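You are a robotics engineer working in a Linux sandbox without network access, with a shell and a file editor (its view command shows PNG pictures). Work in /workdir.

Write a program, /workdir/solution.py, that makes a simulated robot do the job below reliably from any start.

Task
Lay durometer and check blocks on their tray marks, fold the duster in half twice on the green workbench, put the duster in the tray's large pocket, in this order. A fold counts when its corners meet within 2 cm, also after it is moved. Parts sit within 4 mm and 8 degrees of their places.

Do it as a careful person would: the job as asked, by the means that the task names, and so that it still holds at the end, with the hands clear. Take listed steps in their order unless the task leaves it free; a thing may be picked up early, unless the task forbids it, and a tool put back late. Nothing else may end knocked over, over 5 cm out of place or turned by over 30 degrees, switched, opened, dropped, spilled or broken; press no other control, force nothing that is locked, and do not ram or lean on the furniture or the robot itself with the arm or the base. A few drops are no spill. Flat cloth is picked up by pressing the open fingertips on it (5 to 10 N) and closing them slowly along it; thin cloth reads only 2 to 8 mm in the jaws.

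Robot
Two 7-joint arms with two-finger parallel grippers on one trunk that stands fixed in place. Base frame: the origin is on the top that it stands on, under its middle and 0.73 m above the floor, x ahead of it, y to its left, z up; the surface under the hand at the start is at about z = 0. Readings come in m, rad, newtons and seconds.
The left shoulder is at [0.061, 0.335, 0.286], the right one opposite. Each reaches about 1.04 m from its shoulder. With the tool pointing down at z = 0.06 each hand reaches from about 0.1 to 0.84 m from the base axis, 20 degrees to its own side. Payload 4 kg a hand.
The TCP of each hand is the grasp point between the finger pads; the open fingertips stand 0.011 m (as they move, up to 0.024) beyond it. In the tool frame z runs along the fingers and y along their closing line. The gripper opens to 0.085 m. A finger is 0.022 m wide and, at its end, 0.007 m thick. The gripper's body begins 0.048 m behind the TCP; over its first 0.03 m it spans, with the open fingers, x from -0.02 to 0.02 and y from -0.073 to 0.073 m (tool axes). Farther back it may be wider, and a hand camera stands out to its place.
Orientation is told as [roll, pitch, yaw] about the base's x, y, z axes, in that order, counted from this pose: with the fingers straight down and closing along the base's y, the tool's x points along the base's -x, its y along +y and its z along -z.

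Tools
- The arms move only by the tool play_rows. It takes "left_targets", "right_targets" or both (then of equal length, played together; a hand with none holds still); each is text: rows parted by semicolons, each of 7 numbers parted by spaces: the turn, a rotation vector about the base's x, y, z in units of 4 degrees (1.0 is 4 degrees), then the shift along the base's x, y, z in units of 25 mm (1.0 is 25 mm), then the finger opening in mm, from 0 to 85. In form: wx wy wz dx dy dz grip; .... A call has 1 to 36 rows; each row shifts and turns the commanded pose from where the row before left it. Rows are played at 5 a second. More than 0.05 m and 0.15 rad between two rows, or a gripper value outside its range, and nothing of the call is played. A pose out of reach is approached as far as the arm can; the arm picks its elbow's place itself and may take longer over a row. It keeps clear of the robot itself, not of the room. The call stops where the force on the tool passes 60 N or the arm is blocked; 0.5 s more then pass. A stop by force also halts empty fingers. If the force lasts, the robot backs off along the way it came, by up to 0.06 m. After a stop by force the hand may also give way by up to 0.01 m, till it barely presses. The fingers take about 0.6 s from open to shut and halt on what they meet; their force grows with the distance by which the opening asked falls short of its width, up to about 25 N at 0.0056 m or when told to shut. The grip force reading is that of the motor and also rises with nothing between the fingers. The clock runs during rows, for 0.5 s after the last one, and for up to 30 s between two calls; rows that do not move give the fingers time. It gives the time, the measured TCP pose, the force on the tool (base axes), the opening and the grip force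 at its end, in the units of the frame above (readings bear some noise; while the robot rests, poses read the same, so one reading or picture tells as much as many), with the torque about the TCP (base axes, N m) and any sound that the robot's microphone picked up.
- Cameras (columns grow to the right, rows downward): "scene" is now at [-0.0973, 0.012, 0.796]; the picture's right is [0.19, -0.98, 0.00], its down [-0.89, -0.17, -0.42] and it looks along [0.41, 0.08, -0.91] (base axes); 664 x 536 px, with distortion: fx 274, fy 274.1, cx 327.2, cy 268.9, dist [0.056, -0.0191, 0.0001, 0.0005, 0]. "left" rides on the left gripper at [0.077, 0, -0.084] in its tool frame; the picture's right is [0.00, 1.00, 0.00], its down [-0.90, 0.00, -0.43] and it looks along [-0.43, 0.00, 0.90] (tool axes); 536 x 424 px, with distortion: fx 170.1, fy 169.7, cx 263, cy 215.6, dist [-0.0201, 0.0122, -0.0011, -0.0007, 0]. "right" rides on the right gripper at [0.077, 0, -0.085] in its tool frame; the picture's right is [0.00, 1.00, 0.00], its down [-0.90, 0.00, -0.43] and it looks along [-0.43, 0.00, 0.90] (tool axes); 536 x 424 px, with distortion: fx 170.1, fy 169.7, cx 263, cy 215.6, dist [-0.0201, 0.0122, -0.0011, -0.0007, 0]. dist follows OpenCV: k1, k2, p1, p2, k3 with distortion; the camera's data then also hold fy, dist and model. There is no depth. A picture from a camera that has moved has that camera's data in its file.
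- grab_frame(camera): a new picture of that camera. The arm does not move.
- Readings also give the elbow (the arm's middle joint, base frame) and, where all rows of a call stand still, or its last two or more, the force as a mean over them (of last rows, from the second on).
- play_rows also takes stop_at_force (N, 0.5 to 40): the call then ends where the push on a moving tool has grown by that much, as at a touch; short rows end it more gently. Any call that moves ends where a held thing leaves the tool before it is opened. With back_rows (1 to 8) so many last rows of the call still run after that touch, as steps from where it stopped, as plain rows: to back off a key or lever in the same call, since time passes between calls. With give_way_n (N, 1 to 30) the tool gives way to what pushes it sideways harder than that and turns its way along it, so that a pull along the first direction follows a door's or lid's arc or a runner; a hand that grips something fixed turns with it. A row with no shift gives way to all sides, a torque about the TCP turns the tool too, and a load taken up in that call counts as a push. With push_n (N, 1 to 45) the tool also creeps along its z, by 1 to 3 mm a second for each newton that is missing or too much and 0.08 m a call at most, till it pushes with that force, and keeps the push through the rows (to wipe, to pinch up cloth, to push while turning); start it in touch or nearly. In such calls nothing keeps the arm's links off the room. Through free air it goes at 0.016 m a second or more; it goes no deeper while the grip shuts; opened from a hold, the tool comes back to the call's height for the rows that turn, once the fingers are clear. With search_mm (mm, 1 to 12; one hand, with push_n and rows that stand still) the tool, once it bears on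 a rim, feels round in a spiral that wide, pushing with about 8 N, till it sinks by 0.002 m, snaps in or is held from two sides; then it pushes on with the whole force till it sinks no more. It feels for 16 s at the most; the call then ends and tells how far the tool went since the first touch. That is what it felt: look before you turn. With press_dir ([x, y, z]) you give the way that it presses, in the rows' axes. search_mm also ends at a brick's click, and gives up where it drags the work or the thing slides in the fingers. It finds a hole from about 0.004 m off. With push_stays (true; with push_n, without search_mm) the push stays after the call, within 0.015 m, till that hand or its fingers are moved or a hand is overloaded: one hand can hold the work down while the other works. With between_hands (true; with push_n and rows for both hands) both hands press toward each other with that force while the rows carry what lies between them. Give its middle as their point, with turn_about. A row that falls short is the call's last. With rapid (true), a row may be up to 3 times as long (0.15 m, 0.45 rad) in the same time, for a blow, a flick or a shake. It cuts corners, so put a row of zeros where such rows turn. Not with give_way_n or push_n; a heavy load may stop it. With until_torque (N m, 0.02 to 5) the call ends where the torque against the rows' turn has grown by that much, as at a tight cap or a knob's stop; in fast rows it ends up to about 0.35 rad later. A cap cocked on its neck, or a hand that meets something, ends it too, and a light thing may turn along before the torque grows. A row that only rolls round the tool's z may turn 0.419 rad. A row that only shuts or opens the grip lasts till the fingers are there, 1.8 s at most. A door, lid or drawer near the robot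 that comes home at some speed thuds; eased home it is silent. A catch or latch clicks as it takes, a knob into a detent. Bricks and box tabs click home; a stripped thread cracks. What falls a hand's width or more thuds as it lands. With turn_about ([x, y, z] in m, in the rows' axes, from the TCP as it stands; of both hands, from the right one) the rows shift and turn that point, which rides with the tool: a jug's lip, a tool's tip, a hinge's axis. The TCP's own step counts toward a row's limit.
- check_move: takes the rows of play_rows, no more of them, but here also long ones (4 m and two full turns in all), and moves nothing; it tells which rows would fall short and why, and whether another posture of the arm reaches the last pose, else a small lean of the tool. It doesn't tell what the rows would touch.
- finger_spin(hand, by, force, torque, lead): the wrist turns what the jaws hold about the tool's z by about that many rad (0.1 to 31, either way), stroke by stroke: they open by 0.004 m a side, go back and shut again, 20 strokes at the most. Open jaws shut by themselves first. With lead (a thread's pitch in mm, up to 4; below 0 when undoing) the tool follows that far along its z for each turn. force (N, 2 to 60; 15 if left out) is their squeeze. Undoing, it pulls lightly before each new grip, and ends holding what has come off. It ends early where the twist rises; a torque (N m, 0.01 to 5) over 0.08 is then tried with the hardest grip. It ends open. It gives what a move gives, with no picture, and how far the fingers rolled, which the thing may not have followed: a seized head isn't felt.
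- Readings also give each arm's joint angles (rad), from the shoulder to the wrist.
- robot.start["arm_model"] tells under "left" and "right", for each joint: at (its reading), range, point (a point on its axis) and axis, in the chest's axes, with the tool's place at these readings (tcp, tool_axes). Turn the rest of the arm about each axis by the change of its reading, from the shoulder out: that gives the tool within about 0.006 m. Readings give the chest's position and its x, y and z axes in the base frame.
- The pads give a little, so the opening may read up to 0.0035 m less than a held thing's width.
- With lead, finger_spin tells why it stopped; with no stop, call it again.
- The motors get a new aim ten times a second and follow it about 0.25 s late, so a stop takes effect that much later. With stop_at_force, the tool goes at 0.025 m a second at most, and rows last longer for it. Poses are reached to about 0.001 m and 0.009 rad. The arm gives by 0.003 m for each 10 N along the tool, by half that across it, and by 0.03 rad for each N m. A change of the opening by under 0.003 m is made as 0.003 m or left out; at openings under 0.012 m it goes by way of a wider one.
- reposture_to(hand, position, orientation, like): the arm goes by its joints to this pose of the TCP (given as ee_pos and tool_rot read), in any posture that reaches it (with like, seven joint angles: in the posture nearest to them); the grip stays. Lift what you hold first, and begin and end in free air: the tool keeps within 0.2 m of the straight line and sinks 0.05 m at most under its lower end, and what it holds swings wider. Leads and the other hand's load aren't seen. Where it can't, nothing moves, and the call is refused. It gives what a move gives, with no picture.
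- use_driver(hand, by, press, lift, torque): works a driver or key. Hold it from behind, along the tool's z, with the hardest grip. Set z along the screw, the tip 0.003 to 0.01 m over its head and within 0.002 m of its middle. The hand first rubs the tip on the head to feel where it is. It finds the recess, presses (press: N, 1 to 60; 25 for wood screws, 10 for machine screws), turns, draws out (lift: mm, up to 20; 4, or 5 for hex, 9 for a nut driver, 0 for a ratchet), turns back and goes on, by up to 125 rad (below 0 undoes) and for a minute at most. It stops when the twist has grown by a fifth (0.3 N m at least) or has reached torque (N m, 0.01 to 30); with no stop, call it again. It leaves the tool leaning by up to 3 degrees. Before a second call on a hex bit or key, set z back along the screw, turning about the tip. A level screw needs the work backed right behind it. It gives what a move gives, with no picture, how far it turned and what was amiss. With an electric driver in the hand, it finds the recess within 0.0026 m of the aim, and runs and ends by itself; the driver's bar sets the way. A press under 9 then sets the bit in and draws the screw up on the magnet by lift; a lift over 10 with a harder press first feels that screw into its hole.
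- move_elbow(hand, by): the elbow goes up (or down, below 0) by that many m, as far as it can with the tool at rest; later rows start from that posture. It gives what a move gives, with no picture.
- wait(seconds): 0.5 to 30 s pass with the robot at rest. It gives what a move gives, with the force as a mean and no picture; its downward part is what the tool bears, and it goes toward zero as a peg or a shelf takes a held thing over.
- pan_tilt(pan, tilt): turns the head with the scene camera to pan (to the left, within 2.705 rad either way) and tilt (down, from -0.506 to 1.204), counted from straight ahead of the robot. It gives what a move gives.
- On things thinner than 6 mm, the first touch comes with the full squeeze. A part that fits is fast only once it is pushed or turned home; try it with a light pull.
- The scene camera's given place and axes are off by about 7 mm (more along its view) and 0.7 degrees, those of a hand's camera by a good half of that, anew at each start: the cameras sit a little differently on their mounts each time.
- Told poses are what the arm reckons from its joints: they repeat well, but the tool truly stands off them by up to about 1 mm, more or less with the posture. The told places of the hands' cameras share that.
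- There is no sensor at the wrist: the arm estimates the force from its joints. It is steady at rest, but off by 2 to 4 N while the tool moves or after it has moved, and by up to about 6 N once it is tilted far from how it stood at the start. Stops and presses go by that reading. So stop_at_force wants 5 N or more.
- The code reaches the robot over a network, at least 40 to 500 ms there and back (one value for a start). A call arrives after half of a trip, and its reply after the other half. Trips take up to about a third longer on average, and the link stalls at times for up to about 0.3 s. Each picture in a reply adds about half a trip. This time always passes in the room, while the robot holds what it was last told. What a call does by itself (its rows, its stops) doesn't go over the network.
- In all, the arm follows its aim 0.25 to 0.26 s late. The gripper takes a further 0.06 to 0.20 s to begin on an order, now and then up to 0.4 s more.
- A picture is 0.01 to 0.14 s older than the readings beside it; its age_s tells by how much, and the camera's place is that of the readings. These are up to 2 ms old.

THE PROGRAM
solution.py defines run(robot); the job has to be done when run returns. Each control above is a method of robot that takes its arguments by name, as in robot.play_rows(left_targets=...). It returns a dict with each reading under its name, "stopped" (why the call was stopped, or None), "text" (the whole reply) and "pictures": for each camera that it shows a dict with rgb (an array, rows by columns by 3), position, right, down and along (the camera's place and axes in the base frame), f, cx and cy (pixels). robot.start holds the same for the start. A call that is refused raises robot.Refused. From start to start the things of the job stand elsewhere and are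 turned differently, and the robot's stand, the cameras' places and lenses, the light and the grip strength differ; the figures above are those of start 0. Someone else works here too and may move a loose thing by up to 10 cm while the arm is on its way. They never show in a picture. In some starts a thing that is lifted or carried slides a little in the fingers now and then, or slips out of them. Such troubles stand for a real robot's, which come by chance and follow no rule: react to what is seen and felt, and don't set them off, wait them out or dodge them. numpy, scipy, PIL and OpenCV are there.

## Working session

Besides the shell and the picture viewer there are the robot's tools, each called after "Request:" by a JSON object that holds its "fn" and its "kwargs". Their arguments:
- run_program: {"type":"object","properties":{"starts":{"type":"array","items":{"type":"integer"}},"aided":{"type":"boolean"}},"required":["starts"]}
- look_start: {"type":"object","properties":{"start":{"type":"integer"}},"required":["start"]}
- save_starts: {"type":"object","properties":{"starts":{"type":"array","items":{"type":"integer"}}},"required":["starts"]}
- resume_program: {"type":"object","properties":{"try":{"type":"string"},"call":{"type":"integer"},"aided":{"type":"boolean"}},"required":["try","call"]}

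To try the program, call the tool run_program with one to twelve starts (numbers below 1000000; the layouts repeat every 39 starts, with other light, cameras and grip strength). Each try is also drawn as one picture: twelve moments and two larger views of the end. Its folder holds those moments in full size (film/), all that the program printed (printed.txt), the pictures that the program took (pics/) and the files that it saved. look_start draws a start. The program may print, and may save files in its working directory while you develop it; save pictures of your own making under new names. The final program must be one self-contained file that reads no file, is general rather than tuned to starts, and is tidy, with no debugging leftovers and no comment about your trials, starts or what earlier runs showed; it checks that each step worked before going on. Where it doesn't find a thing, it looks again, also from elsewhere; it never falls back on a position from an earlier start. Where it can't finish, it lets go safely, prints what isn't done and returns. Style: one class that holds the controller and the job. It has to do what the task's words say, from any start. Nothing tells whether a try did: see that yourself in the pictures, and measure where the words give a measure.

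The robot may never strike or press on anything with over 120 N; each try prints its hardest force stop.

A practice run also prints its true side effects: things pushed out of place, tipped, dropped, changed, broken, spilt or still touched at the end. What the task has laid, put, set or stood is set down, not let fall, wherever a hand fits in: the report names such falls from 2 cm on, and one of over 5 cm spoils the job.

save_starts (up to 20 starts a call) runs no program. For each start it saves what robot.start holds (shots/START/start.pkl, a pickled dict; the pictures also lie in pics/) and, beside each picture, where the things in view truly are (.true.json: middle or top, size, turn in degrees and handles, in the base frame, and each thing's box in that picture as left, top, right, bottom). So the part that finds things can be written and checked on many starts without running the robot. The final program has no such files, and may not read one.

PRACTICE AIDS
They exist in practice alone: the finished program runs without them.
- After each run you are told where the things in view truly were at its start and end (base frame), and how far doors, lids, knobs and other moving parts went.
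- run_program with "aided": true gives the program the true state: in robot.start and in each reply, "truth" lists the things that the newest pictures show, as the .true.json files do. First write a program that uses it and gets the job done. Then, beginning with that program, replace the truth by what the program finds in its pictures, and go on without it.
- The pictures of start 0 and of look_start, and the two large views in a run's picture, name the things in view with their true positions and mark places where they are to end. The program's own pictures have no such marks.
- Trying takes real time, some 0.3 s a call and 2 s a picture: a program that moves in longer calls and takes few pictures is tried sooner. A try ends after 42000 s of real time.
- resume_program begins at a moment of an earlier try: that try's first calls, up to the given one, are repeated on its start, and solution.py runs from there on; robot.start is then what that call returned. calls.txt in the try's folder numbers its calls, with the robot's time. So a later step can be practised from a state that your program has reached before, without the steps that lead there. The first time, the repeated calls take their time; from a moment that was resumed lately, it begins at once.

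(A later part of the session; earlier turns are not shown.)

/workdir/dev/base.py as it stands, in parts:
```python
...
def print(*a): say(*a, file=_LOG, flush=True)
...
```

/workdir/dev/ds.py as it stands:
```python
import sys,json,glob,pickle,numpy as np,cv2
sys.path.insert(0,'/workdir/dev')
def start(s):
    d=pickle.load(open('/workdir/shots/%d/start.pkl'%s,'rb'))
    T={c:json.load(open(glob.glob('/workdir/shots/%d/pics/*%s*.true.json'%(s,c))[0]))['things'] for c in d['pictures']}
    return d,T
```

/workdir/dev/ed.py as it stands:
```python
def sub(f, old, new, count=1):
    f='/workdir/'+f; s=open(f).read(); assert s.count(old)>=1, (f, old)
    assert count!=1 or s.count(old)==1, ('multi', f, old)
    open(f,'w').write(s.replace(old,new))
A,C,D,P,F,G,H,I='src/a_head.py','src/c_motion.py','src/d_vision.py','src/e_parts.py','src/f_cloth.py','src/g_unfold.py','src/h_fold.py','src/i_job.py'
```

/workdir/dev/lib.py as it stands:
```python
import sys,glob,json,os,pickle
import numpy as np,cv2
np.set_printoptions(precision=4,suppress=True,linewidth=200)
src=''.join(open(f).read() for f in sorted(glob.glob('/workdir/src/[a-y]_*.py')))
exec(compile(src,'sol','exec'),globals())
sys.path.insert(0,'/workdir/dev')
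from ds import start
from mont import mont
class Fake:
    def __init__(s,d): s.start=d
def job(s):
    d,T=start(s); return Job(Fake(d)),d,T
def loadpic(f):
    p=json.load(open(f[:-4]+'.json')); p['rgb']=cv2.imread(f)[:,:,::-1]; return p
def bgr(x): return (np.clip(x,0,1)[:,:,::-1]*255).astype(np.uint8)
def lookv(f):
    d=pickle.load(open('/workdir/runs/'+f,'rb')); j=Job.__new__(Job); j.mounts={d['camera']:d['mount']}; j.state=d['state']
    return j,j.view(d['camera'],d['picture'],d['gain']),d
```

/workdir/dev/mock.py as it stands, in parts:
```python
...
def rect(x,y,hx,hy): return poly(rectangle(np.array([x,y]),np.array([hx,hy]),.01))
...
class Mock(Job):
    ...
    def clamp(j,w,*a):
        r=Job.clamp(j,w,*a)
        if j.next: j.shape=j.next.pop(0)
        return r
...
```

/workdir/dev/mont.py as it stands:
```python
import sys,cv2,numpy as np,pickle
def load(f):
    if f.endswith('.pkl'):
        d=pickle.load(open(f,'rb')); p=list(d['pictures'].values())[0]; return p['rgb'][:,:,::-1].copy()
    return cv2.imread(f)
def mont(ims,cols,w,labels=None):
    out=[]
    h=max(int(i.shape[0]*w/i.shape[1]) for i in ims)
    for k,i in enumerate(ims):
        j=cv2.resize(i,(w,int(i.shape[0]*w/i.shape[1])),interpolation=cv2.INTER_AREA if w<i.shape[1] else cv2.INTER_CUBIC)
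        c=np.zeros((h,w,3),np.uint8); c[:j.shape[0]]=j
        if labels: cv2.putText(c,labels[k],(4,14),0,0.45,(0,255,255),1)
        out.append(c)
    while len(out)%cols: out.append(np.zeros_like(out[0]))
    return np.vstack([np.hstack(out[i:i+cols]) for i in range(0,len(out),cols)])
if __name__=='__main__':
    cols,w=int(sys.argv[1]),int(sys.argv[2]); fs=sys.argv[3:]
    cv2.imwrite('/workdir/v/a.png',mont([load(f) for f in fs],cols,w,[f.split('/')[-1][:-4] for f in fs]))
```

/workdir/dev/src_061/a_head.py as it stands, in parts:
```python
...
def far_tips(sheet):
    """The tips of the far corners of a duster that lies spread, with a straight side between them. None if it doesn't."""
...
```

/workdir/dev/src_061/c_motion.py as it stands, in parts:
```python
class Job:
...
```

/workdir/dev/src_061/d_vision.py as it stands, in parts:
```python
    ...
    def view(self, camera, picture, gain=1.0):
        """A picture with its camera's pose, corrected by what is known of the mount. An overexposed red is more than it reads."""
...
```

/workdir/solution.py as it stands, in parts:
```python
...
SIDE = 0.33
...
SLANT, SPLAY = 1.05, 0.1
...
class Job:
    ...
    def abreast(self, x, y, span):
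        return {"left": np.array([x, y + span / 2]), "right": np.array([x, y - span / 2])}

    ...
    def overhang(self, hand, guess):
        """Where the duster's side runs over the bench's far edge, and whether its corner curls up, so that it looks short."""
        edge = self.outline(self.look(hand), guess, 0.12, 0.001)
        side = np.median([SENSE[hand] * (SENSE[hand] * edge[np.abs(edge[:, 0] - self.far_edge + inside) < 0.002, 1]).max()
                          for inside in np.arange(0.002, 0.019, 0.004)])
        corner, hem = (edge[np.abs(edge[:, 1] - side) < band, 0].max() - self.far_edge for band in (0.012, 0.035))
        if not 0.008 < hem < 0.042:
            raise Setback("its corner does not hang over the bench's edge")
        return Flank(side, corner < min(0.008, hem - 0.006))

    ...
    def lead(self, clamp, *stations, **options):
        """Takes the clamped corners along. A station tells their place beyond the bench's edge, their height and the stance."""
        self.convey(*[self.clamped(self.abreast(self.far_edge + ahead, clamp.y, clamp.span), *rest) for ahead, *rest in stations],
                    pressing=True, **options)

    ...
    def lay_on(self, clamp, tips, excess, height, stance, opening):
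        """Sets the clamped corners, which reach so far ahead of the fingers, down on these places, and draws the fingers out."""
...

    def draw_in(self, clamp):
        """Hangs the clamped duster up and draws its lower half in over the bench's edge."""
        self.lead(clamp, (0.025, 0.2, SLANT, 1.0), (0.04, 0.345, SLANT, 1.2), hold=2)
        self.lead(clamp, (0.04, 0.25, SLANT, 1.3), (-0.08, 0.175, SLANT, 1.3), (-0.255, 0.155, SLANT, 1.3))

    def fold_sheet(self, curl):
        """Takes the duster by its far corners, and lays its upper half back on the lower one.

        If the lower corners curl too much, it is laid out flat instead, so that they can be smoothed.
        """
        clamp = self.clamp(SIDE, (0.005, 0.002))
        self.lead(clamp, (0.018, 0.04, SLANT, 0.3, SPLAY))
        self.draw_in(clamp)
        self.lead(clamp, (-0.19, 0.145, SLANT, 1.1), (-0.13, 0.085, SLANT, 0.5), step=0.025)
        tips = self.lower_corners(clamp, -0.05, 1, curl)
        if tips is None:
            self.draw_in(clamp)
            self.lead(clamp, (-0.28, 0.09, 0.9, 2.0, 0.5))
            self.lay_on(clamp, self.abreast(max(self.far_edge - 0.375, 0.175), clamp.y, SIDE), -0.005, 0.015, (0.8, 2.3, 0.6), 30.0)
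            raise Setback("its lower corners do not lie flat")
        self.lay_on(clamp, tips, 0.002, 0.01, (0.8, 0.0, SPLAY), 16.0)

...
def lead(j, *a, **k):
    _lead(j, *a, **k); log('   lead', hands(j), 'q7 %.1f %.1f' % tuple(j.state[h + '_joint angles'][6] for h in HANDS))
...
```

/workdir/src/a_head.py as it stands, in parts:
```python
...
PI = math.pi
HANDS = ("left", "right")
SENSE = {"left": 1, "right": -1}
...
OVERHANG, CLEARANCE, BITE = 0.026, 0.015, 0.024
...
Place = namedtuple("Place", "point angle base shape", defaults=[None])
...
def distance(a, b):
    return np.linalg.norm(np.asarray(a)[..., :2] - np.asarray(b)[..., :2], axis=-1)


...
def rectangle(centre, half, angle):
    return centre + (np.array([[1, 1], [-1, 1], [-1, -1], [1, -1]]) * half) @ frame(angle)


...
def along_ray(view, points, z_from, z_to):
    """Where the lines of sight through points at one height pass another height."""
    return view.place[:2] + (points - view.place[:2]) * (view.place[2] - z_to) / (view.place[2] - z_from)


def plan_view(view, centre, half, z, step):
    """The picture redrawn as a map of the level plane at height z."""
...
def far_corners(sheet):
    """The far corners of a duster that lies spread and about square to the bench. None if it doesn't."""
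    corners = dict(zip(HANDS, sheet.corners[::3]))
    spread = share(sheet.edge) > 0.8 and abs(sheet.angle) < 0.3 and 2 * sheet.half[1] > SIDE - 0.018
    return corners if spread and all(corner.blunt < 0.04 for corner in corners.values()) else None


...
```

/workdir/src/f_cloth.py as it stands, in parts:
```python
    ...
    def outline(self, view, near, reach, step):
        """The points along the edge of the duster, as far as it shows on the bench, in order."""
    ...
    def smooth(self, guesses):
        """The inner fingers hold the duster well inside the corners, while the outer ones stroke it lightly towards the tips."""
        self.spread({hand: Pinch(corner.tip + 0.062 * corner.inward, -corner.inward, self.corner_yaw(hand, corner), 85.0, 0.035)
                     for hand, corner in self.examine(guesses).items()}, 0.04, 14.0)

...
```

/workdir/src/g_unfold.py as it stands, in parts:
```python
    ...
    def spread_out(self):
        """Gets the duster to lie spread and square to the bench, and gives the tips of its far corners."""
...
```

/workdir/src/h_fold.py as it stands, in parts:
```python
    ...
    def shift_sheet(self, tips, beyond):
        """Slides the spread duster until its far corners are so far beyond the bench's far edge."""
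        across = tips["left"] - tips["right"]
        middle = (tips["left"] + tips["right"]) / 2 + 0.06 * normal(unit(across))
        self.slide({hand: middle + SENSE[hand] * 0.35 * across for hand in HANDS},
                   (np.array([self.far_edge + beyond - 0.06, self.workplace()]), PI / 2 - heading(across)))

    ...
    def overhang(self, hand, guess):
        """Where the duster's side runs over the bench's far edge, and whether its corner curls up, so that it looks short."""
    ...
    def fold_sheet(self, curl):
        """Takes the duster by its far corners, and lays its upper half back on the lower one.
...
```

```bash
cd /workdir/dev; cat > t90.py <<'EOF'
from lib import *
ims=[];lab=[]
for a in sys.argv[1:]:
    run,k=a.split(':'); f='/workdir/runs/%s/look_%03d.pkl'%(run,int(k)); d=pickle.load(open(f,'rb')); hand=d['camera']
    B=[t for t in d['truth'] if t['name']=='green workbench']; D=[t for t in d['truth'] if t['name']=='duster']
    j=Job.__new__(Job); j.mounts={hand:d['mount']}; j.bench=rectangle(np.array(B[0]['top'][:2]),np.array([.35,.55]),0.); j.tray=Place(np.array([3,3.]),PI/2,0.)
    v=j.view(hand,d['picture'],d['gain']); fe=j.far_edge=B[0]['top'][0]+.35
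    C=np.array(D[0]['own_corners']); c=C[distance(C,v.place).argmin()]; guess=np.array([fe,c[1]])
    j.look=lambda h:v; e=j.outline(v,guess,.12,.001); fl=j.overhang(hand,guess); ins=SENSE[hand]*(fl.y-e[:,1])
    print(a,v.place,fl,'true',(1000*(c-(fe,fl.y,0))).round(),[round(1000*(e[(ins<b/1000)&(ins>b/1000-.004),0].max()-fe)) if ((ins<b/1000)&(ins>b/1000-.004)).any() else None for b in range(0,44,4)])
    p=plan_view(v,guess,.06,.001,.0003); im=bgr(p.rgb[::-1,::-1]).copy()
    for q in list(e[distance(e,guess)<.06][::3]): cv2.circle(im,(int((guess[1]+.06-q[1])/.0003),int((guess[0]+.06-q[0])/.0003)),1,(255,255,255),-1)
    q=along_ray(v,c[:2],c[2],.001); cv2.circle(im,(int((guess[1]+.06-q[1])/.0003),int((guess[0]+.06-q[0])/.0003)),4,(255,0,0),1)
    ims.append(im); lab.append(a)
cv2.imwrite('/workdir/v/a.png',mont(ims,4,400,lab))
EOF
python3 t90.py 068_start1022:2 069_start1022:7 070_start1022:7 070_start1022:8 060_start120:1 060_start120:2 054_start120:61 070_start1022:17
```

```text
068_start1022:2 [0.6054 0.1306 0.172 ] Flank(y=np.float64(0.13000000000000012), curled=np.True_) true [ 11. -10.  21.] [-28, -2, 0, 2, 4, 7, 11, 17, 20, 21, 21]
069_start1022:7 [0.6052 0.1304 0.1717] Flank(y=np.float64(0.1260000000000001), curled=np.True_) true [ 14. -13.  28.] [-21, 0, 4, 7, 10, 13, 18, 25, 26, 27, 27]
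070_start1022:7 [0.6046 0.1298 0.1729] Flank(y=np.float64(0.12300000000000012), curled=np.False_) true [ 14. -14.  28.] [-20, 0, 4, 8, 12, 16, 24, 26, 27, 27, 27]
070_start1022:8 [ 0.608  -0.1948  0.1711] Flank(y=np.float64(-0.1959999999999999), curled=np.False_) true [ 19.   6. -11.] [-44, 15, 22, 22, 22, 22, 22, 22, 23, 23, 23]
060_start120:1 [ 0.7152 -0.0208  0.1806] Flank(y=np.float64(-0.017999999999999884), curled=np.False_) true [12. -4. -9.] [-23, 8, 18, 19, 18, 19, 19, 20, 20, 21, 22]
060_start120:2 [ 0.7156 -0.3532  0.1821] Flank(y=np.float64(-0.34999999999999987), curled=np.False_) true [ 11.   6. -10.] [-39, 13, 15, 15, 14, 14, 13, 13, 13, 14, 16]
054_start120:61 [ 0.7156 -0.3543  0.183 ] Flank(y=np.float64(-0.3489999999999999), curled=np.False_) true [  1.   8. -31.] [-26, 9, 13, 13, 13, 14, 15, 16, 17, 18, 20]
070_start1022:17 [0.6056 0.1305 0.1724] Flank(y=np.float64(0.13600000000000012), curled=np.False_) true [18. -2. -3.] [5, 19, 19, 19, 19, 19, 19, 19, 19, 20, 20]
```

View /workdir/v/a.png

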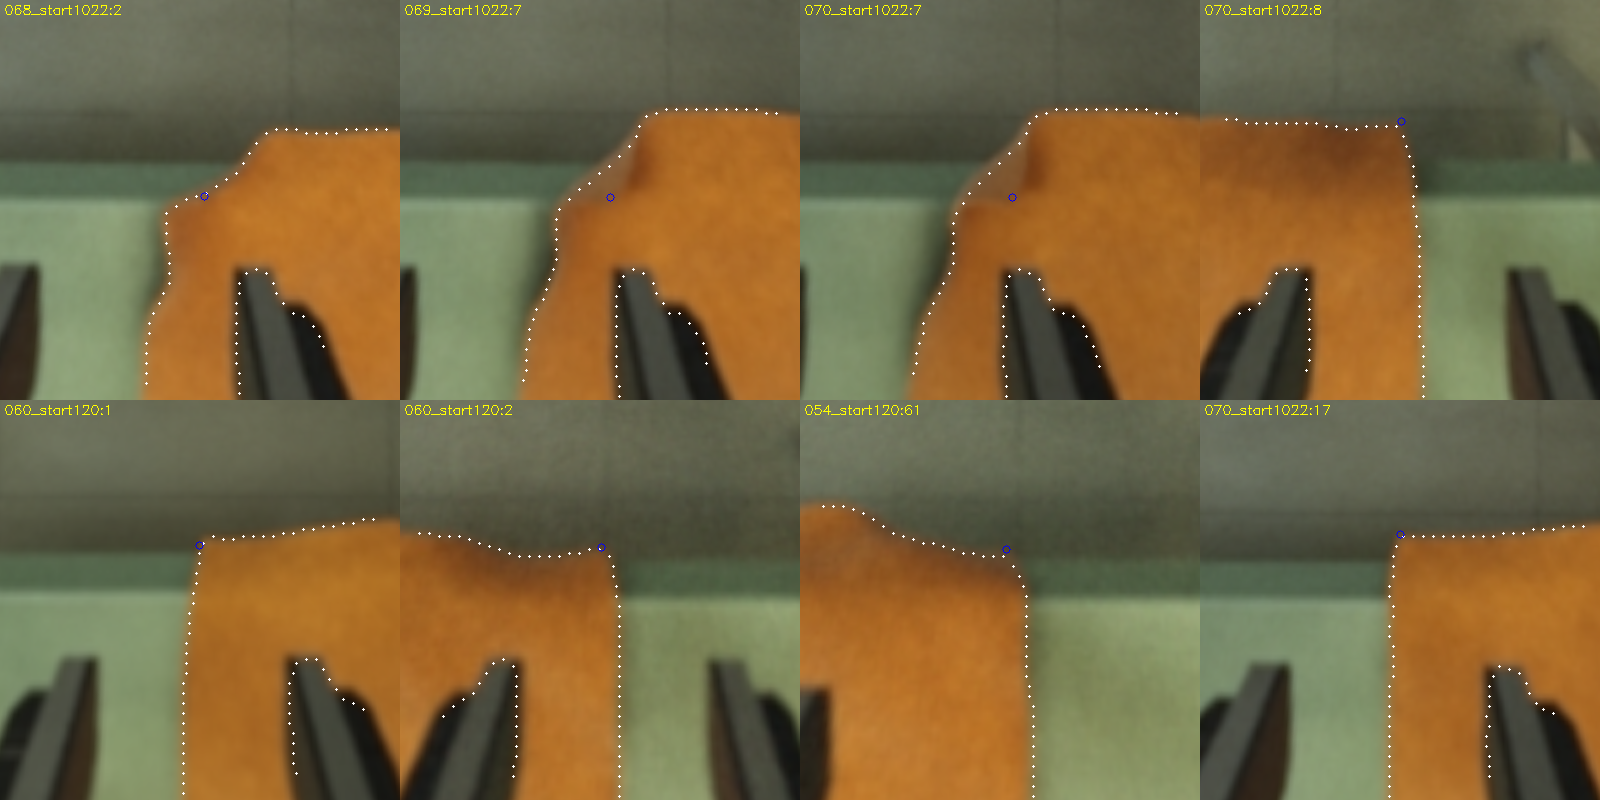

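```bash
cd /workdir/dev; cat > /tmp/e4.py <<'EOF'
from ed import *
sub(H,'for band in (0.012, 0.035))','for band in (0.008, 0.035))')
sub(H,'corner < min(0.008, hem - 0.006)','corner < min(0.01, hem - 0.009)')
sub(H,'''    def draw_in(self, clamp):
        """Hangs the clamped duster up and draws its lower half in over the bench's edge."""''','''    def draw_in(self, clamp, *stations):
        """Hangs the clamped duster up, draws it in over the bench's edge and on through the stations."""''')
sub(H,'(-0.08, 0.175, SLANT, 1.3), (-0.255, 0.155, SLANT, 1.3))\n\n    def fold','(-0.08, 0.175, SLANT, 1.3), *stations)\n\n    def fold')
sub(H,'''        self.draw_in(clamp)
        self.lead(clamp, (-0.19''','''        self.draw_in(clamp, (-0.255, 0.155, SLANT, 1.3))
        self.lead(clamp, (-0.19''')
sub(H,'''            self.draw_in(clamp)
            self.lead(clamp, (-0.28, 0.09, 0.9, 2.0, 0.5))
            self.lay_on(clamp, self.abreast(max(self.far_edge - 0.375, 0.175), clamp.y, SIDE), -0.005, 0.015, (0.8, 2.3, 0.6), 30.0)
''','''            self.draw_in(clamp, (-0.19, 0.135, SLANT, 1.3), (-0.27, 0.085, 0.9, 2.0, 0.5))
            near = self.abreast(max(self.far_edge - 0.375, 0.175), clamp.y, SIDE)
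            self.lay_on(clamp, near, -0.005, 0.015, (0.8, 2.3, 0.6), 30.0)
''')
EOF
PYTHONPATH=/workdir/dev python3 /tmp/e4.py; python3 t90.py 068_start1022:2 069_start1022:7 070_start1022:7 070_start1022:8 060_start120:1 060_start120:2 054_start120:61 070_start1022:17 068_start1022:9 068_start1022:10 068_start1022:17 068_start1022:18| cut -c1-120; cd /workdir; cat src/[a-y]_*.py > solution.py; awk 'length>132' solution.py; cat dev/mock.py; python3 -m pyflakes solution.py 2>&1 | head
```

```text
068_start1022:2 [0.6054 0.1306 0.172 ] Flank(y=np.float64(0.13000000000000012), curled=np.True_) true [ 11. -10.  21.] [
069_start1022:7 [0.6052 0.1304 0.1717] Flank(y=np.float64(0.1260000000000001), curled=np.True_) true [ 14. -13.  28.] [-
070_start1022:7 [0.6046 0.1298 0.1729] Flank(y=np.float64(0.12300000000000012), curled=np.True_) true [ 14. -14.  28.] [
070_start1022:8 [ 0.608  -0.1948  0.1711] Flank(y=np.float64(-0.1959999999999999), curled=np.False_) true [ 19.   6. -11
060_start120:1 [ 0.7152 -0.0208  0.1806] Flank(y=np.float64(-0.017999999999999884), curled=np.False_) true [12. -4. -9.]
060_start120:2 [ 0.7156 -0.3532  0.1821] Flank(y=np.float64(-0.34999999999999987), curled=np.False_) true [ 11.   6. -10
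054_start120:61 [ 0.7156 -0.3543  0.183 ] Flank(y=np.float64(-0.3489999999999999), curled=np.False_) true [  1.   8. -31
070_start1022:17 [0.6056 0.1305 0.1724] Flank(y=np.float64(0.13600000000000012), curled=np.False_) true [18. -2. -3.] [5
068_start1022:9 [0.6042 0.064  0.1718] Flank(y=np.float64(0.053000000000000116), curled=np.False_) true [16. -5. -1.] [-
068_start1022:10 [ 0.6081 -0.1295  0.1712] Flank(y=np.float64(-0.072), curled=np.False_) true [ 16. 120.  -1.] [None, 25
068_start1022:17 [0.6052 0.0637 0.1725] Flank(y=np.float64(0.053000000000000116), curled=np.False_) true [23. -9.  7.] [
068_start1022:18 [ 0.6073 -0.1315  0.1713] Flank(y=np.float64(-0.08099999999999999), curled=np.False_) true [ 19. 120.  
from lib import *
os.chdir('/tmp')
exec(compile(''.join(open('/workdir/dev/%s.py'%n).read() for n in ('hooks','trace','u4')),'dev','exec'),globals())
Job.look=lambda j,c: None
def poly(P):
    P=np.array(P,float); return np.vstack([np.linspace(a,b,max(2,int(distance(a,b)/0.0015)),endpoint=False) for a,b in zip(P,np.roll(P,-1,0))])
def rect(x,y,hx,hy): return poly(rectangle(np.array([x,y]),np.array([hx,hy]),.01))
import lib; creasing=lib.creasing=lambda *a: 2.0
class Mock(Job):
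    def setup(j,xc,yc):
        j.P={h:Job(j.robot).pose(h) for h in HANDS}; j.far_edge=xc+.35; j.bench=rectangle(np.array([xc,yc]),np.array([.35,.55]),0); j.tray=Place(np.array([xc+.14,yc+.262]),PI/2,0)
        j.shape=poly(rectangle(np.array([xc+.12,yc-.1]),.09,.3)); j.rep={}; j.stage=''; j.state['stopped']=None; j.w=.0019; j.rows=0; j.taut=.26; j.next=[]
    def pose(j,h): return j.P[h].copy()
    def position(j,h): return j.P[h][:3].copy()
    def width(j,h): return max(j.w,j.grip[h]/1000)
    def raise_elbow(j,h): pass
    def look(j,c): return None
    def outline(j,*a): return j.shape
    def outline_in_tray(j,*a): return poly(rectangle(j.in_tray(POCKET),.08,0)) if j.stage in('stow','fetch') else None
    def part(j,v,n,near): return near
    def note(j,h,p,yaw,t):
        r=j.rep.setdefault(j.stage,{}).setdefault(h[0],[0,0,0,9]); r[:3]=max(r[0],np.linalg.norm(t)),max(r[1],j.strain(h,p,t)),max(r[2],abs(yaw-j.easy_yaw(h,p)))
    def move(j,paths,**o):
        for h,path in paths.items():
            for p,y,_,t in path if isinstance(path,list) else [path]:
                if p is not None and t is not None: j.note(h,p,j.P[h][3] if y is None else y,t)
        return Job.move(j,paths,**o)
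    def play(j,rows,**o):
        n=len(next(iter(rows.values()))); j.rows+=n+3
        for h,R in rows.items():
            R=np.array(R); assert np.linalg.norm(R[:,3:6],axis=1).max()<=2 and np.linalg.norm(R[:,:3],axis=1).max()*4<=8.59,(j.stage,R)
            j.P[h]=j.aim[h].copy()
        return True
    def tauten(j,most): return Job.tauten(j,min(most,j.taut))
    def clamp(j,w,*a):
        r=Job.clamp(j,w,*a)
        if j.next: j.shape=j.next.pop(0)
        return r
def script(j):
    j.stage='trail'; e=j.locate(); p=np.array([.36,max(min(j.tray_side()+.02,.12)-.5,-.42)])
    j.shape=poly([p,p+(.1,.17),p+(0,.30),p+(-.1,.17)]); j.taut=.33
    end=j.draw_out(e.edge)
    oe=j.over_edge
    def over(y,span,length):
        j.shape=nxt(y,span); return oe(y,span,length)
    j.over_edge=over
    nxt=lambda y,span: poly([(.22,y+.2),(.48,y+.02),(.28,y-.2)])
    j.stage='drape'; j.drape(end)
    near=min(j.far_edge-.33,.25)
    nxt=lambda y,span: poly(rectangle(np.array([near+.13,y]),np.array([.165,.165]),.02))
    j.stage='flat'; s=j.lay_flat(); side=j.best_side(s.edge)
    j.stage='again'; j.take_corners(side); s=j.lay_flat(.25)
    e,y=j.far_edge,j.workplace()
    j.stage='out'; j.shift_sheet(far_tips(s),OVERHANG)
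    j.stage='f1'; j.shape=rect(e+.032-.165,y,.165,.165); j.next=[rect(e-.035-.0825,y,.0825,.165)]; j.fold_sheet()
    j.stage='turn'; j.turn_strip(j.folded(.12,SIDE,.2,[0,3]))
    j.stage='f2'; j.shape=rect(e+.032-.165,y,.165,.0825); j.next=[rect(e-.22,y,.0825,.0825)]; j.fold_strip(); j.find_tray_by_parts()
    j.stage='turn2'; j.turn_packet(j.folded(.22,SIDE/2,.15,[1]))
    j.stage='stow'; j.shape=rect(e+.032-.0825,y,.0825,.0825); j.lift_in(); j.stage='fetch'; j.locate(); j.stage='end'; j.put_down(); j.grip['left']=0; j.put_down(); j.grip={h:0 for h in HANDS}; j.put_down()
if __name__=='__main__':
  for xc,yc in [(.17,.133),(.27,.133),(.27,-.117),(.17,-.117),(.22,-.167)]:
    d,T=start(0); j=Mock(Fake(d)); j.setup(xc,yc); script(j)
    print(xc,yc,'t',j.rows/5)
    print('   ',' | '.join(k+' '+' '.join('%s:%.2f%s/%.1f'%(h,r[0],'!%.3f'%r[1] if r[1]>.002 else '',r[2]) for h,r in v.items()) for k,v in j.rep.items()))
python3.13: No module named pyflakes
```

```bash
cd /workdir/dev; python3 - <<'EOF'
s=open('mock.py').read()
s=s.replace("j.stage='out'; j.shift_sheet(far_tips(s),OVERHANG)","j.stage='comb'; j.smooth(far_corners(s)); j.stage='out'; j.shift_sheet(j.spread_out(),OVERHANG)\n    j.stage='back'; j.shape=rect(e+.032-.165,y,.165,.165); j.next=[rect(e-.035-.0825,y,.0825,.165)]\n    try: j.fold_sheet(-1)\n    except Setback as x: assert 'lower' in str(x)")
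s=s.replace("j.fold_sheet()","j.fold_sheet(.012)")
open('mock.py','w').write(s)
EOF
python3 mock.py 2>&1 | tail -14 | cut -c1-700
```

```text
0.17 0.133 t 314.0
    trail r:0.20/1.9 | drape l:0.00/1.4 r:0.00/1.1 | flat l:0.00/1.6 r:0.12/1.7 | again l:0.00/1.6 r:0.12/1.7 | comb l:0.04/0.1 r:0.04/0.2 | out l:0.04/1.0 r:0.04/1.3 | back l:1.05!0.003/1.7 r:1.05!0.003/1.8 | f1 l:1.05/0.8 r:1.05/0.8 | turn r:0.00/1.7 l:0.00/2.2 | f2 l:1.05/2.2 r:1.05/1.7 | turn2 r:0.00/1.4 | stow l:1.05/1.9 r:1.05/1.4 | fetch l:0.02/1.3 r:0.00/1.4 | end l:0.00/2.5 r:0.00/2.5
0.27 0.133 t 315.8
    trail r:0.20/1.7 | drape l:0.18/1.4 r:0.02/1.0 | flat l:0.22/1.6 r:0.16/1.7 | again l:0.22/1.6 r:0.16/1.7 | comb l:0.04/0.1 r:0.04/0.3 | out l:0.04/0.9 r:0.04/1.2 | back l:1.05/1.9 r:1.05/2.0 | f1 l:1.05/0.7 r:1.05/0.8 | turn r:0.00/1.6 l:0.00/2.0 | f2 l:1.05/2.0 r:1.05/1.9 | turn2 r:0.00/1.2 | stow l:1.05/1.5 r:1.05/1.3 | fetch l:0.00/1.3 r:0.00/1.3 | end l:0.00/2.5 r:0.00/2.3
0.27 -0.117 t 317.6
    trail r:0.10/1.2 | drape l:0.34/1.5 r:0.02/1.3 | flat l:0.44/1.5 r:0.22/2.0 | again l:0.44/1.4 r:0.22/2.0 | comb l:0.04/0.3 r:0.04/0.6 | out l:0.04/1.1 r:0.04/0.8 | back l:1.05/1.5 r:1.05/2.7 | f1 l:1.05/0.9 r:1.05/1.1 | turn r:0.00/1.2 l:0.00/2.2 | f2 l:1.05/2.2 r:1.05/2.4 | turn2 r:0.00/0.8 | stow l:1.05/1.1 r:1.05/1.1 | fetch l:0.18/1.5 r:0.00/1.0 | end l:0.00/2.9 r:0.00/1.5
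0.17 -0.117 t 317.6
    trail r:0.10/1.2 | drape l:0.10/1.6 r:0.02/1.4 | flat l:0.20/1.6 r:0.44/2.0 | again l:0.20/1.3 r:0.44/2.0 | comb l:0.04/0.4 r:0.04/0.7 | out l:0.04/1.2 r:0.04/1.0 | back l:1.05/1.4 r:1.05/2.8 | f1 l:1.05/1.0 r:1.05/1.1 | turn r:0.00/1.2 l:0.00/2.4 | f2 l:1.05/2.3 r:1.05/2.3 | turn2 r:0.00/1.0 | stow l:1.05/1.1 r:1.05/1.3 | fetch l:0.18/1.5 r:0.00/1.2 | end l:0.00/2.9 r:0.00/1.6
0.22 -0.167 t 318.0
    trail r:0.08/1.3 | drape l:0.30/1.5 r:0.00/1.4 | flat l:0.40/1.5 r:0.26/2.2 | again l:0.40/1.3 r:0.26/2.2 | comb l:0.04/0.4 r:0.04/0.7 | out l:0.04/1.2 r:0.04/0.7 | back l:1.05/1.4 r:1.05/3.0 | f1 l:1.05/1.0 r:1.05/1.3 | turn r:0.00/1.1 l:0.00/2.3 | f2 l:1.05/2.3 r:1.05/2.6 | turn2 r:0.00/0.9 | stow l:1.05/1.1 r:1.05/1.1 | fetch l:0.30/1.5 r:0.00/1.0 | end l:0.12/2.9 r:0.00/1.3
```

```bash
cd /workdir/dev; python3 - <<'EOF'
from lib import *
d,T=start(0)
for h in HANDS: print(h,[j['range'] for j in (d['arm_model'][h]['joints'] if 'joints' in d['arm_model'][h] else [])] or d['arm_model'][h])
EOF
grep -h "lead" ../runs/05[4-6]*/log.txt | awk '{print $NF, $(NF-1), $2,$3,$4,$9,$10,$11}' | sort -n | tail -8; grep -h -A3 SHORT ../runs/05[4-9]*/log.txt | cut -c1-220 | head -30
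```

```text
left {'at': [0.20508, 0.43895, -0.50073, 1.51669, 0.21712, 1.24285, 2.40489], 'range': [[-3.05433, 3.05433], [-2.19911, 2.19911], [-3.05433, 3.05433], [0.03491, 2.53073], [-3.05433, 3.05433], [-2.04204, 2.04204], [-3.05433, 3.05433]], 'point': [[0.06, 0.33, -0.1283], [0.0611, 0.3353, 0.0], [0.1499, 0.3233, 0.1905], [0.2336, 0.3002, 0.3822], [0.3759, 0.1628, 0.3162], [0.4501, 0.0954, 0.2819], [0.4498, 0.0954, 0.1145]], 'axis': [[0.0, 0.0, -1.0], [0.2036, 0.9791, 0.0], [0.416, -0.0865, 0.9052], [0.6041, 0.7704, -0.204], [0.7012, -0.6355, -0.3232], [0.6714, 0.7411, -0.0002], [-0.001, 0.0007, -1.0]], 'slides': [False, False, False, False, False, False, False], 'tcp': [0.4496, 0.0955, -0.0276], 'tool_axes': [[-1.0, -0.0005, 0.001], [-0.0005, 1.0, 0.0007], [-0.001, 0.0007, -1.0]]}
right {'at': [-0.7381, 0.64926, -1.47288, 1.57254, 0.64717, 1.50936, 2.38587], 'range': [[-3.05433, 3.05433], [-2.19911, 2.19911], [-3.05433, 3.05433], [0.03491, 2.53073], [-3.05433, 3.05433], [-2.04204, 2.04204], [-3.05433, 3.05433]], 'point': [[0.06, -0.33, -0.1283], [0.0564, -0.334, 0.0], [0.1462, -0.4243, 0.1676], [0.237, -0.506, 0.339], [0.385, -0.3594, 0.3303], [0.4619, -0.2868, 0.3239], [0.4619, -0.2866, 0.1564]], 'axis': [[0.0, 0.0, 1.0], [0.6728, 0.7398, 0.0], [-0.4472, 0.4067, -0.7966], [-0.5208, 0.6057, 0.6016], [-0.7264, -0.6846, 0.0604], [-0.6859, 0.7277, -0.0003], [-0.001, -0.0005, 1.0]], 'slides': [False, False, False, False, False, False, False], 'tcp': [0.4621, -0.2865, 0.0144], 'tool_axes': [[-1.0, 0.0, -0.001], [0.0, 1.0, 0.0005], [0.001, 0.0005, -1.0]]}
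1.6 1.5 l(530 38 217) r(530 -88 217)
1.6 2.7 l(286 35 93) r(287 -105 93)
1.7 1.0 l(275 218 237) r(276 79 237)
1.8 0.7 l(582 -116 218) r(583 -252 216)
1.8 2.8 l(293 106 167) r(294 -190 168)
1.9 1.6 l(388 -115 109) r(388 -256 108)
2.0 0.9 l(342 68 167) r(341 -253 168)
2.1 1.6 l(337 -16 108) r(335 -157 108)
  SHORT t 90.3 stopped in row 10 (left hand): the held thing left the tool; the commanded pose is now the measured one []
    left miss [ 0.046 -0.339 -0.008 -1.929  0.    -0.004] aim [ 0.417  0.338  0.082  4.71   0.    -0.   ] [0.667, 0.75, -0.033, 1.552, 0.033, 0.836, -0.351]
90 insert [H(l y 0.00 -3.1)] SETBACK it is not in the fingers 
93 part [view23 yellow P(482.9 -45.5 a0.0 z0)] -> P(471.1 -47.4 a-37.0 z0) err [0.1 0.6] yaw 0.0 z 0.01 tilt 0
--
  SHORT t 104.4 stopped in row 19 (left hand): the held thing left the tool; the commanded pose is now the measured one []
    left miss [ 0.015 -0.067 -0.001 -0.424 -0.008 -0.006] aim [ 0.417  0.338  0.082  4.71   0.    -0.   ] [0.4, 0.515, 0.34, 2.072, -0.312, 0.595, -0.983]
104 insert [H(l y 0.00 -3.1)] SETBACK it is not in the fingers 
108 part [view26 yellow P(447.1 239.3 a0.0 z0)] -> P(438.3 233.3 a51.8 z0) err [0.3 0.3] yaw -0.2 z 0.01 tilt 0
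--
  SHORT t 41.3 stopped in row 1 (left hand): the held thing left the tool; the commanded pose is now the measured one []
    left miss [-0.002  0.057 -0.001  0.035  0.005 -0.004] aim [ 0.468  0.351  0.078  1.532 -0.     0.   ] [-0.162, 0.569, 0.04, 1.941, -0.031, 0.628, 1.798]
  SHORT t 42.6 None []
    left miss [ 0.003 -0.     0.01   0.004  0.009 -0.012] aim [ 0.468  0.351  0.053  1.532 -0.     0.   ] [-0.024, 0.592, 0.035, 1.969, -0.023, 0.569, 1.679]
43 lower [H(l d 0.00 0.0) [0.467, 0.34] 0.0110 1.5320] SETBACK it is not in the fingers 
43 insert [H(l d 0.00 0.0)] SETBACK it is not in the fingers 
  SHORT t 44.7 None []
    left miss [-0.003  0.001 -0.01  -0.002 -0.005  0.015] aim [ 0.471  0.351  0.113  1.536  0.009 -0.012] [-0.035, 0.511, 0.026, 1.927, -0.014, 0.705, 1.676]
47 part [view12 durometer P(485.8 425.5 a0.0 z17)] -> None 
49 part [view13 durometer P(471.0 351.2 a0.0 z17)] -> P(466.7 377.9 a89.4 z17) err [-0.3 -1.1] yaw 0.4 z 0.029 tilt 7
--
  SHORT t 154.5 stopped in row 2 (left hand): the held thing left the tool; the commanded pose is now the measured one []
    left miss [ 0.    -0.001  0.    -0.002  0.005 -0.002] aim [ 0.467  0.416  0.082  1.571 -0.    -0.   ] [-0.279, 0.565, -0.105, 1.925, 0.099, 0.653, 1.684]
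156 lower [H(l y 0.00 0.0) [0.467, 0.415] 0.0110 1.5712] SETBACK it is not in the fingers 
156 insert [H(l y 0.00 0.0)] SETBACK it is not in the fingers 
--
  SHORT t 266.1 stopped in row 11 (left hand): the held thing left the tool; the commanded pose is now the measured one []
    left miss [-0.096 -0.298  0.    -0.634 -0.002 -0.003] aim [ 0.466  0.569  0.083  1.573 -0.    -0.   ] [0.037, 0.426, -0.188, 2.239, 0.164, 0.485, 1.848]
266 insert [H(l b 0.00 0.0)] SETBACK it is not in the fingers 
269 part [view49 blue P(384.7 222.3 a0.0 z0)] -> P(384.9 210.0 a46.1 z0) err [-0.1  0. ] yaw -0.9 z 0.01 tilt 0
```

```bash
cd /workdir/dev; python3 - <<'EOF'
from ed import *
sub(H,'(-0.27, 0.085, 0.9, 2.0, 0.5))','(-0.27, 0.085, 0.9, 1.8, 0.5))')
sub(H,'(0.8, 2.3, 0.6), 30.0)','(0.8, 2.1, 0.6), 30.0)')
EOF
python3 mock.py 2>&1 | grep -o "back [^|]*"; cd /workdir; cat src/[a-y]_*.py > solution.py; python3 -m py_compile solution.py; rm -rf __pycache__; awk 'length>132' solution.py; cp -r src dev/src_071
```

```text
back l:1.05!0.003/1.5 r:1.05!0.003/1.7 
back l:1.05/1.7 r:1.05/1.8 
back l:1.05/1.4 r:1.05/2.5 
back l:1.05/1.2 r:1.05/2.6 
back l:1.05/1.2 r:1.05/2.8 
```

Request:
{"fn": "run_program", "kwargs": {"starts": [2028,2031,2039,2049,2057,2065]}}

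```text
start 2028: the program ran to its end; ended at 448 s after 218 calls; force stops 0; side effects: none; picture: runs/071_start2028/film.png
truly, at the start (base frame, m): dial durometer middle [0.496, -0.39, 0.012], turned -127.0 degrees; check block middle [0.186, -0.348, 0.01], turned -147.0 degrees; check block middle [0.278, -0.361, 0.01], turned -57.0 degrees; check block middle [0.503, -0.263, 0.01], turned 106.0 degrees; duster middle [0.424, -0.053, 0.02], its own corners [[0.507, -0.083, 0.021], [0.476, 0.027, 0.001], [0.422, -0.005, 0.033], [0.398, -0.152, 0.001]], 25% lying open; green workbench top [0.27, 0.083, 0.0], turned 90.0 degrees; tray's large pocket top [0.367, 0.345, 0.008], turned 90.0 degrees; wooden kit tray middle [0.41, 0.345, 0.015], turned 90.0 degrees
truly, at the end (base frame, m): dial durometer middle [0.518, 0.291, 0.023], turned 90.0 degrees; check block middle [0.518, 0.365, 0.021], turned 90.0 degrees; check block middle [0.517, 0.403, 0.021], turned 90.0 degrees; check block middle [0.518, 0.441, 0.021], turned 90.0 degrees; duster middle [0.376, 0.345, 0.013], its own corners [[0.45, 0.42, 0.012], [0.442, 0.42, 0.009], [0.447, 0.422, 0.009], [0.452, 0.42, 0.011]], 24% lying open; green workbench top [0.27, 0.083, 0.0], turned 90.0 degrees; tray's large pocket top [0.367, 0.345, 0.008], turned 90.0 degrees; wooden kit tray middle [0.41, 0.345, 0.015], turned 90.0 degrees
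truly, parts that move: stapler arm turns from 0 (shut) to 9 (open) degrees: -0 at the start, -0 to -0 on the way, -0 at the end

start 2031: the program ran to its end; ended at 674 s after 309 calls; force stops 0; side effects: none; picture: runs/071_start2031/film.png
truly, at the start (base frame, m): dial durometer middle [0.494, -0.393, 0.012], turned -132.0 degrees; check block middle [0.256, -0.626, 0.01], turned -8.0 degrees; check block middle [0.347, -0.488, 0.01], turned 139.0 degrees; check block middle [0.265, -0.446, 0.01], turned 168.0 degrees; duster middle [0.347, -0.229, 0.022], its own corners [[0.438, -0.24, 0.014], [0.325, -0.144, 0.001], [0.361, -0.192, 0.05], [0.364, -0.315, 0.001]], 24% lying open; green workbench top [0.27, -0.118, 0.0], turned 90.0 degrees; tray's large pocket top [0.367, 0.145, 0.008], turned 90.0 degrees; wooden kit tray middle [0.41, 0.145, 0.015], turned 90.0 degrees
truly, at the end (base frame, m): dial durometer middle [0.518, 0.089, 0.023], turned 90.0 degrees; check block middle [0.517, 0.165, 0.021], turned 90.0 degrees; check block middle [0.517, 0.202, 0.021], turned 90.0 degrees; check block middle [0.517, 0.24, 0.021], turned 90.0 degrees; duster middle [0.36, 0.139, 0.013], its own corners [[0.432, 0.22, 0.026], [0.413, 0.222, 0.011], [0.429, 0.225, 0.01], [0.44, 0.223, 0.01]], 25% lying open; green workbench top [0.27, -0.118, 0.0], turned 90.0 degrees; tray's large pocket top [0.367, 0.145, 0.008], turned 90.0 degrees; wooden kit tray middle [0.41, 0.145, 0.015], turned 90.0 degrees
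truly, parts that move: stapler arm turns from 0 (shut) to 9 (open) degrees: -0 at the start, -0 to -0 on the way, -0 at the end
red: the fingers missed it
duster: no other corner shows
duster: no other corner shows
duster: no other corner shows

start 2039: the program ran to its end; ended at 822 s after 384 calls; force stops 0; side effects: none; picture: runs/071_start2039/film.png
truly, at the start (base frame, m): dial durometer middle [0.498, -0.263, 0.012], turned 50.0 degrees; check block middle [0.429, -0.135, 0.01], turned 69.0 degrees; check block middle [0.326, -0.348, 0.01], turned -13.0 degrees; check block middle [0.247, -0.256, 0.01], turned 39.0 degrees; duster middle [0.305, 0.073, 0.02], its own corners [[0.397, 0.071, 0.02], [0.321, 0.151, 0.001], [0.262, 0.2, 0.003], [0.303, -0.025, 0.001]], 30% lying open; green workbench top [0.22, 0.133, 0.0], turned 90.0 degrees; tray's large pocket top [0.317, 0.395, 0.008], turned 90.0 degrees; wooden kit tray middle [0.36, 0.395, 0.015], turned 90.0 degrees
truly, at the end (base frame, m): dial durometer middle [0.468, 0.34, 0.023], turned 89.0 degrees; check block middle [0.467, 0.415, 0.021], turned 90.0 degrees; check block middle [0.467, 0.454, 0.021], turned 90.0 degrees; check block middle [0.467, 0.491, 0.021], turned 90.0 degrees; duster middle [0.316, 0.391, 0.013], its own corners [[0.396, 0.469, 0.011], [0.385, 0.465, 0.011], [0.396, 0.464, 0.023], [0.398, 0.462, 0.009]], 26% lying open; green workbench top [0.22, 0.133, 0.0], turned 90.0 degrees; tray's large pocket top [0.317, 0.395, 0.008], turned 90.0 degrees; wooden kit tray middle [0.36, 0.395, 0.015], turned 90.0 degrees
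truly, parts that move: stapler arm turns from 0 (shut) to 9 (open) degrees: -0 at the start, -0 to -0 on the way, -0 at the end
durometer: it was lost from sight
duster: no other corner shows

start 2049: the program ran to its end; ended at 479 s after 215 calls; force stops 0; side effects: none; picture: runs/071_start2049/film.png
truly, at the start (base frame, m): dial durometer middle [0.475, -0.419, 0.012], turned -115.0 degrees; check block middle [0.505, -0.314, 0.01], turned 109.0 degrees; check block middle [0.239, -0.374, 0.01], turned 98.0 degrees; check block middle [0.301, -0.272, 0.01], turned 66.0 degrees; duster middle [0.289, -0.093, 0.021], its own corners [[0.373, -0.144, 0.021], [0.32, 0.0, 0.001], [0.318, -0.058, 0.007], [0.229, -0.184, 0.002]], 26% lying open; green workbench top [0.22, 0.033, 0.0], turned 90.0 degrees; tray's large pocket top [0.317, 0.295, 0.008], turned 90.0 degrees; wooden kit tray middle [0.36, 0.295, 0.015], turned 90.0 degrees
truly, at the end (base frame, m): dial durometer middle [0.468, 0.239, 0.023], turned 89.0 degrees; check block middle [0.467, 0.316, 0.021], turned 90.0 degrees; check block middle [0.467, 0.353, 0.021], turned 90.0 degrees; check block middle [0.466, 0.39, 0.021], turned 89.0 degrees; duster middle [0.322, 0.292, 0.011], its own corners [[0.398, 0.371, 0.009], [0.402, 0.37, 0.009], [0.398, 0.369, 0.018], [0.399, 0.372, 0.013]], 26% lying open; green workbench top [0.22, 0.033, 0.0], turned 90.0 degrees; tray's large pocket top [0.317, 0.295, 0.008], turned 90.0 degrees; wooden kit tray middle [0.36, 0.295, 0.015], turned 90.0 degrees
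truly, parts that move: stapler arm turns from 0 (shut) to 9 (open) degrees: -0 at the start, -0 to -0 on the way, -0 at the end

start 2057: the program ran to its end; ended at 612 s after 282 calls; force stops 0; side effects: none; picture: runs/071_start2057/film.png
truly, at the start (base frame, m): dial durometer middle [0.502, -0.127, 0.012], turned 87.0 degrees; check block middle [0.524, -0.274, 0.01], turned 59.0 degrees; check block middle [0.403, -0.143, 0.01], turned -58.0 degrees; check block middle [0.183, -0.223, 0.01], turned -21.0 degrees; duster middle [0.405, 0.032, 0.024], its own corners [[0.471, -0.014, 0.032], [0.461, 0.124, 0.001], [0.452, 0.077, 0.051], [0.334, -0.075, 0.001]], 25% lying open; green workbench top [0.27, 0.083, 0.0], turned 90.0 degrees; tray's large pocket top [0.367, 0.345, 0.008], turned 90.0 degrees; wooden kit tray middle [0.41, 0.345, 0.015], turned 90.0 degrees
truly, at the end (base frame, m): dial durometer middle [0.517, 0.291, 0.023], turned 90.0 degrees; check block middle [0.517, 0.367, 0.021], turned 90.0 degrees; check block middle [0.517, 0.403, 0.021], turned 90.0 degrees; check block middle [0.516, 0.442, 0.021], turned 90.0 degrees; duster middle [0.368, 0.347, 0.011], its own corners [[0.442, 0.428, 0.009], [0.441, 0.424, 0.013], [0.446, 0.428, 0.016], [0.443, 0.426, 0.017]], 26% lying open; green workbench top [0.27, 0.083, 0.0], turned 90.0 degrees; tray's large pocket top [0.367, 0.345, 0.008], turned 90.0 degrees; wooden kit tray middle [0.41, 0.345, 0.015], turned 90.0 degrees
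truly, parts that move: stapler arm turns from 0 (shut) to 9 (open) degrees: -0 at the start, -0 to -0 on the way, -0 at the end
duster: its lower corners do not lie flat
duster: its lower corners do not lie flat

start 2065: the program ran to its end; ended at 442 s after 221 calls; force stops 0; side effects: none; picture: runs/071_start2065/film.png
truly, at the start (base frame, m): dial durometer middle [0.423, -0.337, 0.012], turned -22.0 degrees; check block middle [0.274, -0.477, 0.01], turned -26.0 degrees; check block middle [0.397, -0.507, 0.01], turned 41.0 degrees; check block middle [0.349, -0.44, 0.01], turned 109.0 degrees; duster middle [0.394, -0.092, 0.019], its own corners [[0.476, -0.128, 0.029], [0.422, 0.0, 0.024], [0.378, 0.045, 0.001], [0.381, -0.182, 0.004]], 31% lying open; green workbench top [0.22, -0.017, 0.0], turned 90.0 degrees; tray's large pocket top [0.317, 0.245, 0.008], turned 90.0 degrees; wooden kit tray middle [0.36, 0.245, 0.015], turned 90.0 degrees
truly, at the end (base frame, m): dial durometer middle [0.468, 0.19, 0.023], turned 89.0 degrees; check block middle [0.467, 0.265, 0.021], turned 90.0 degrees; check block middle [0.467, 0.303, 0.021], turned 90.0 degrees; check block middle [0.467, 0.341, 0.021], turned 90.0 degrees; duster middle [0.317, 0.243, 0.011], its own corners [[0.393, 0.321, 0.013], [0.394, 0.321, 0.009], [0.393, 0.325, 0.009], [0.395, 0.324, 0.01]], 26% lying open; green workbench top [0.22, -0.017, 0.0], turned 90.0 degrees; tray's large pocket top [0.317, 0.245, 0.008], turned 90.0 degrees; wooden kit tray middle [0.36, 0.245, 0.015], turned 90.0 degrees
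```

```bash
cd /workdir/dev; cat t81.py; cat pv.py; ls ../runs/071_start2031/pics | grep png | tail -32 | tr '\n' ' '
```

```text
import sys; sys.argv=['',"x",0,0,0,0] if len(sys.argv)<2 else sys.argv
A=sys.argv[1:]; sys.argv=['','x','0','0','0','0']
from pv import *
ims=[];lab=[]
for run in A:
    j=clean(run)
    for f in sorted(glob.glob('/workdir/runs/%s/pics/*.png'%run)):
        v=getv(j,f)
        try:
            if f.endswith('right.png') and (abs(v.place[2]-.284)<.004 or abs(v.place[2]-.234)<.004) and int(os.path.basename(f)[:3])>100 and abs(v.place[1]-j.workplace())<.02:
                e=j.outline(v,np.array([v.place[0],j.workplace()]),.32,.0015); z=.001; loose=[0,3] if v.place[2]>.26 else [1]
            elif f.endswith('left.png') and abs(v.place[2]-.284)<.01 and v.place[1]>j.tray_side():
                e=j.outline_in_tray(v); z=.015; loose=[0]
                if e is None: continue
            else: continue
        except Setback: continue
        s=sheet_of(e); print(run,os.path.basename(f),(2000*s.half).round(),[round(1000*c.blunt) for c in s.corners],'%.1f'%creasing(v,e,z,[s.corners[k].tip for k in loose]))
        for k in loose:
            p=plan_view(v,s.corners[k].tip+.05*s.corners[k].inward,.066,z,.0005); ims.append(bgr(p.rgb[::-1,::-1]).copy()); lab.append(run[9:]+' '+os.path.basename(f)[:5])
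cv2.imwrite('/workdir/v/a.png',mont(ims,6,264,lab))
# pv.py RUN_start first last cols w [filter]: montage of a clean run's pictures as plan views
from lib import *
run,a,b,cols,w=sys.argv[1],*map(int,sys.argv[2:6])
def clean(run):
    P={c:loadpic('/workdir/runs/%s/pics/000_%s.png'%(run,c)) for c in ('scene','left','right')}
    for p in P.values():
        for k in ('position','right','down','along'): p[k]=np.array(p[k])
    j=Job(Fake(dict(pictures=P,left_width=.085,right_width=.085))); v=j.view('scene',P['scene'],j.gains['scene']); j.find_bench(v); j.find_tray(v); return j
def getv(j,f):
    c=f[:-4].split('_')[-1]; p=loadpic(f); p['position']=np.array(p['position']); return j.view(c,p,j.gains[c])
if __name__=='__main__':
    j=clean(run); ims=[];lab=[]
    for f in sorted(glob.glob('/workdir/runs/%s/pics/*.png'%run)):
        n=int(os.path.basename(f)[:3])
        if not a<=n<=b: continue
        v=getv(j,f)
        if len(sys.argv)>6 and not eval(sys.argv[6]): continue
        p=plan_view(v,(0.36,j.workplace()-0.04),(0.26,0.30),0.002,0.6/w)
        ims.append(bgr(p.rgb[::-1,::-1]).copy()); lab.append(os.path.basename(f)[:5])
    cv2.imwrite('/workdir/v/a.png',mont(ims,cols,w,lab))
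213_right.png 220_scene.png 222_left.png 231_right.png 238_scene.png 239_scene.png 241_right.png 248_scene.png 250_left.png 259_right.png 266_scene.png 267_scene.png 270_right.png 277_scene.png 279_left.png 288_right.png 290_right.png 299_right.png 304_left.png 305_right.png 312_left.png 313_right.png 317_right.png 322_left.png 323_right.png 327_left.png 328_right.png 333_left.png 335_right.png 341_left.png 342_right.png 352_left.png 
```

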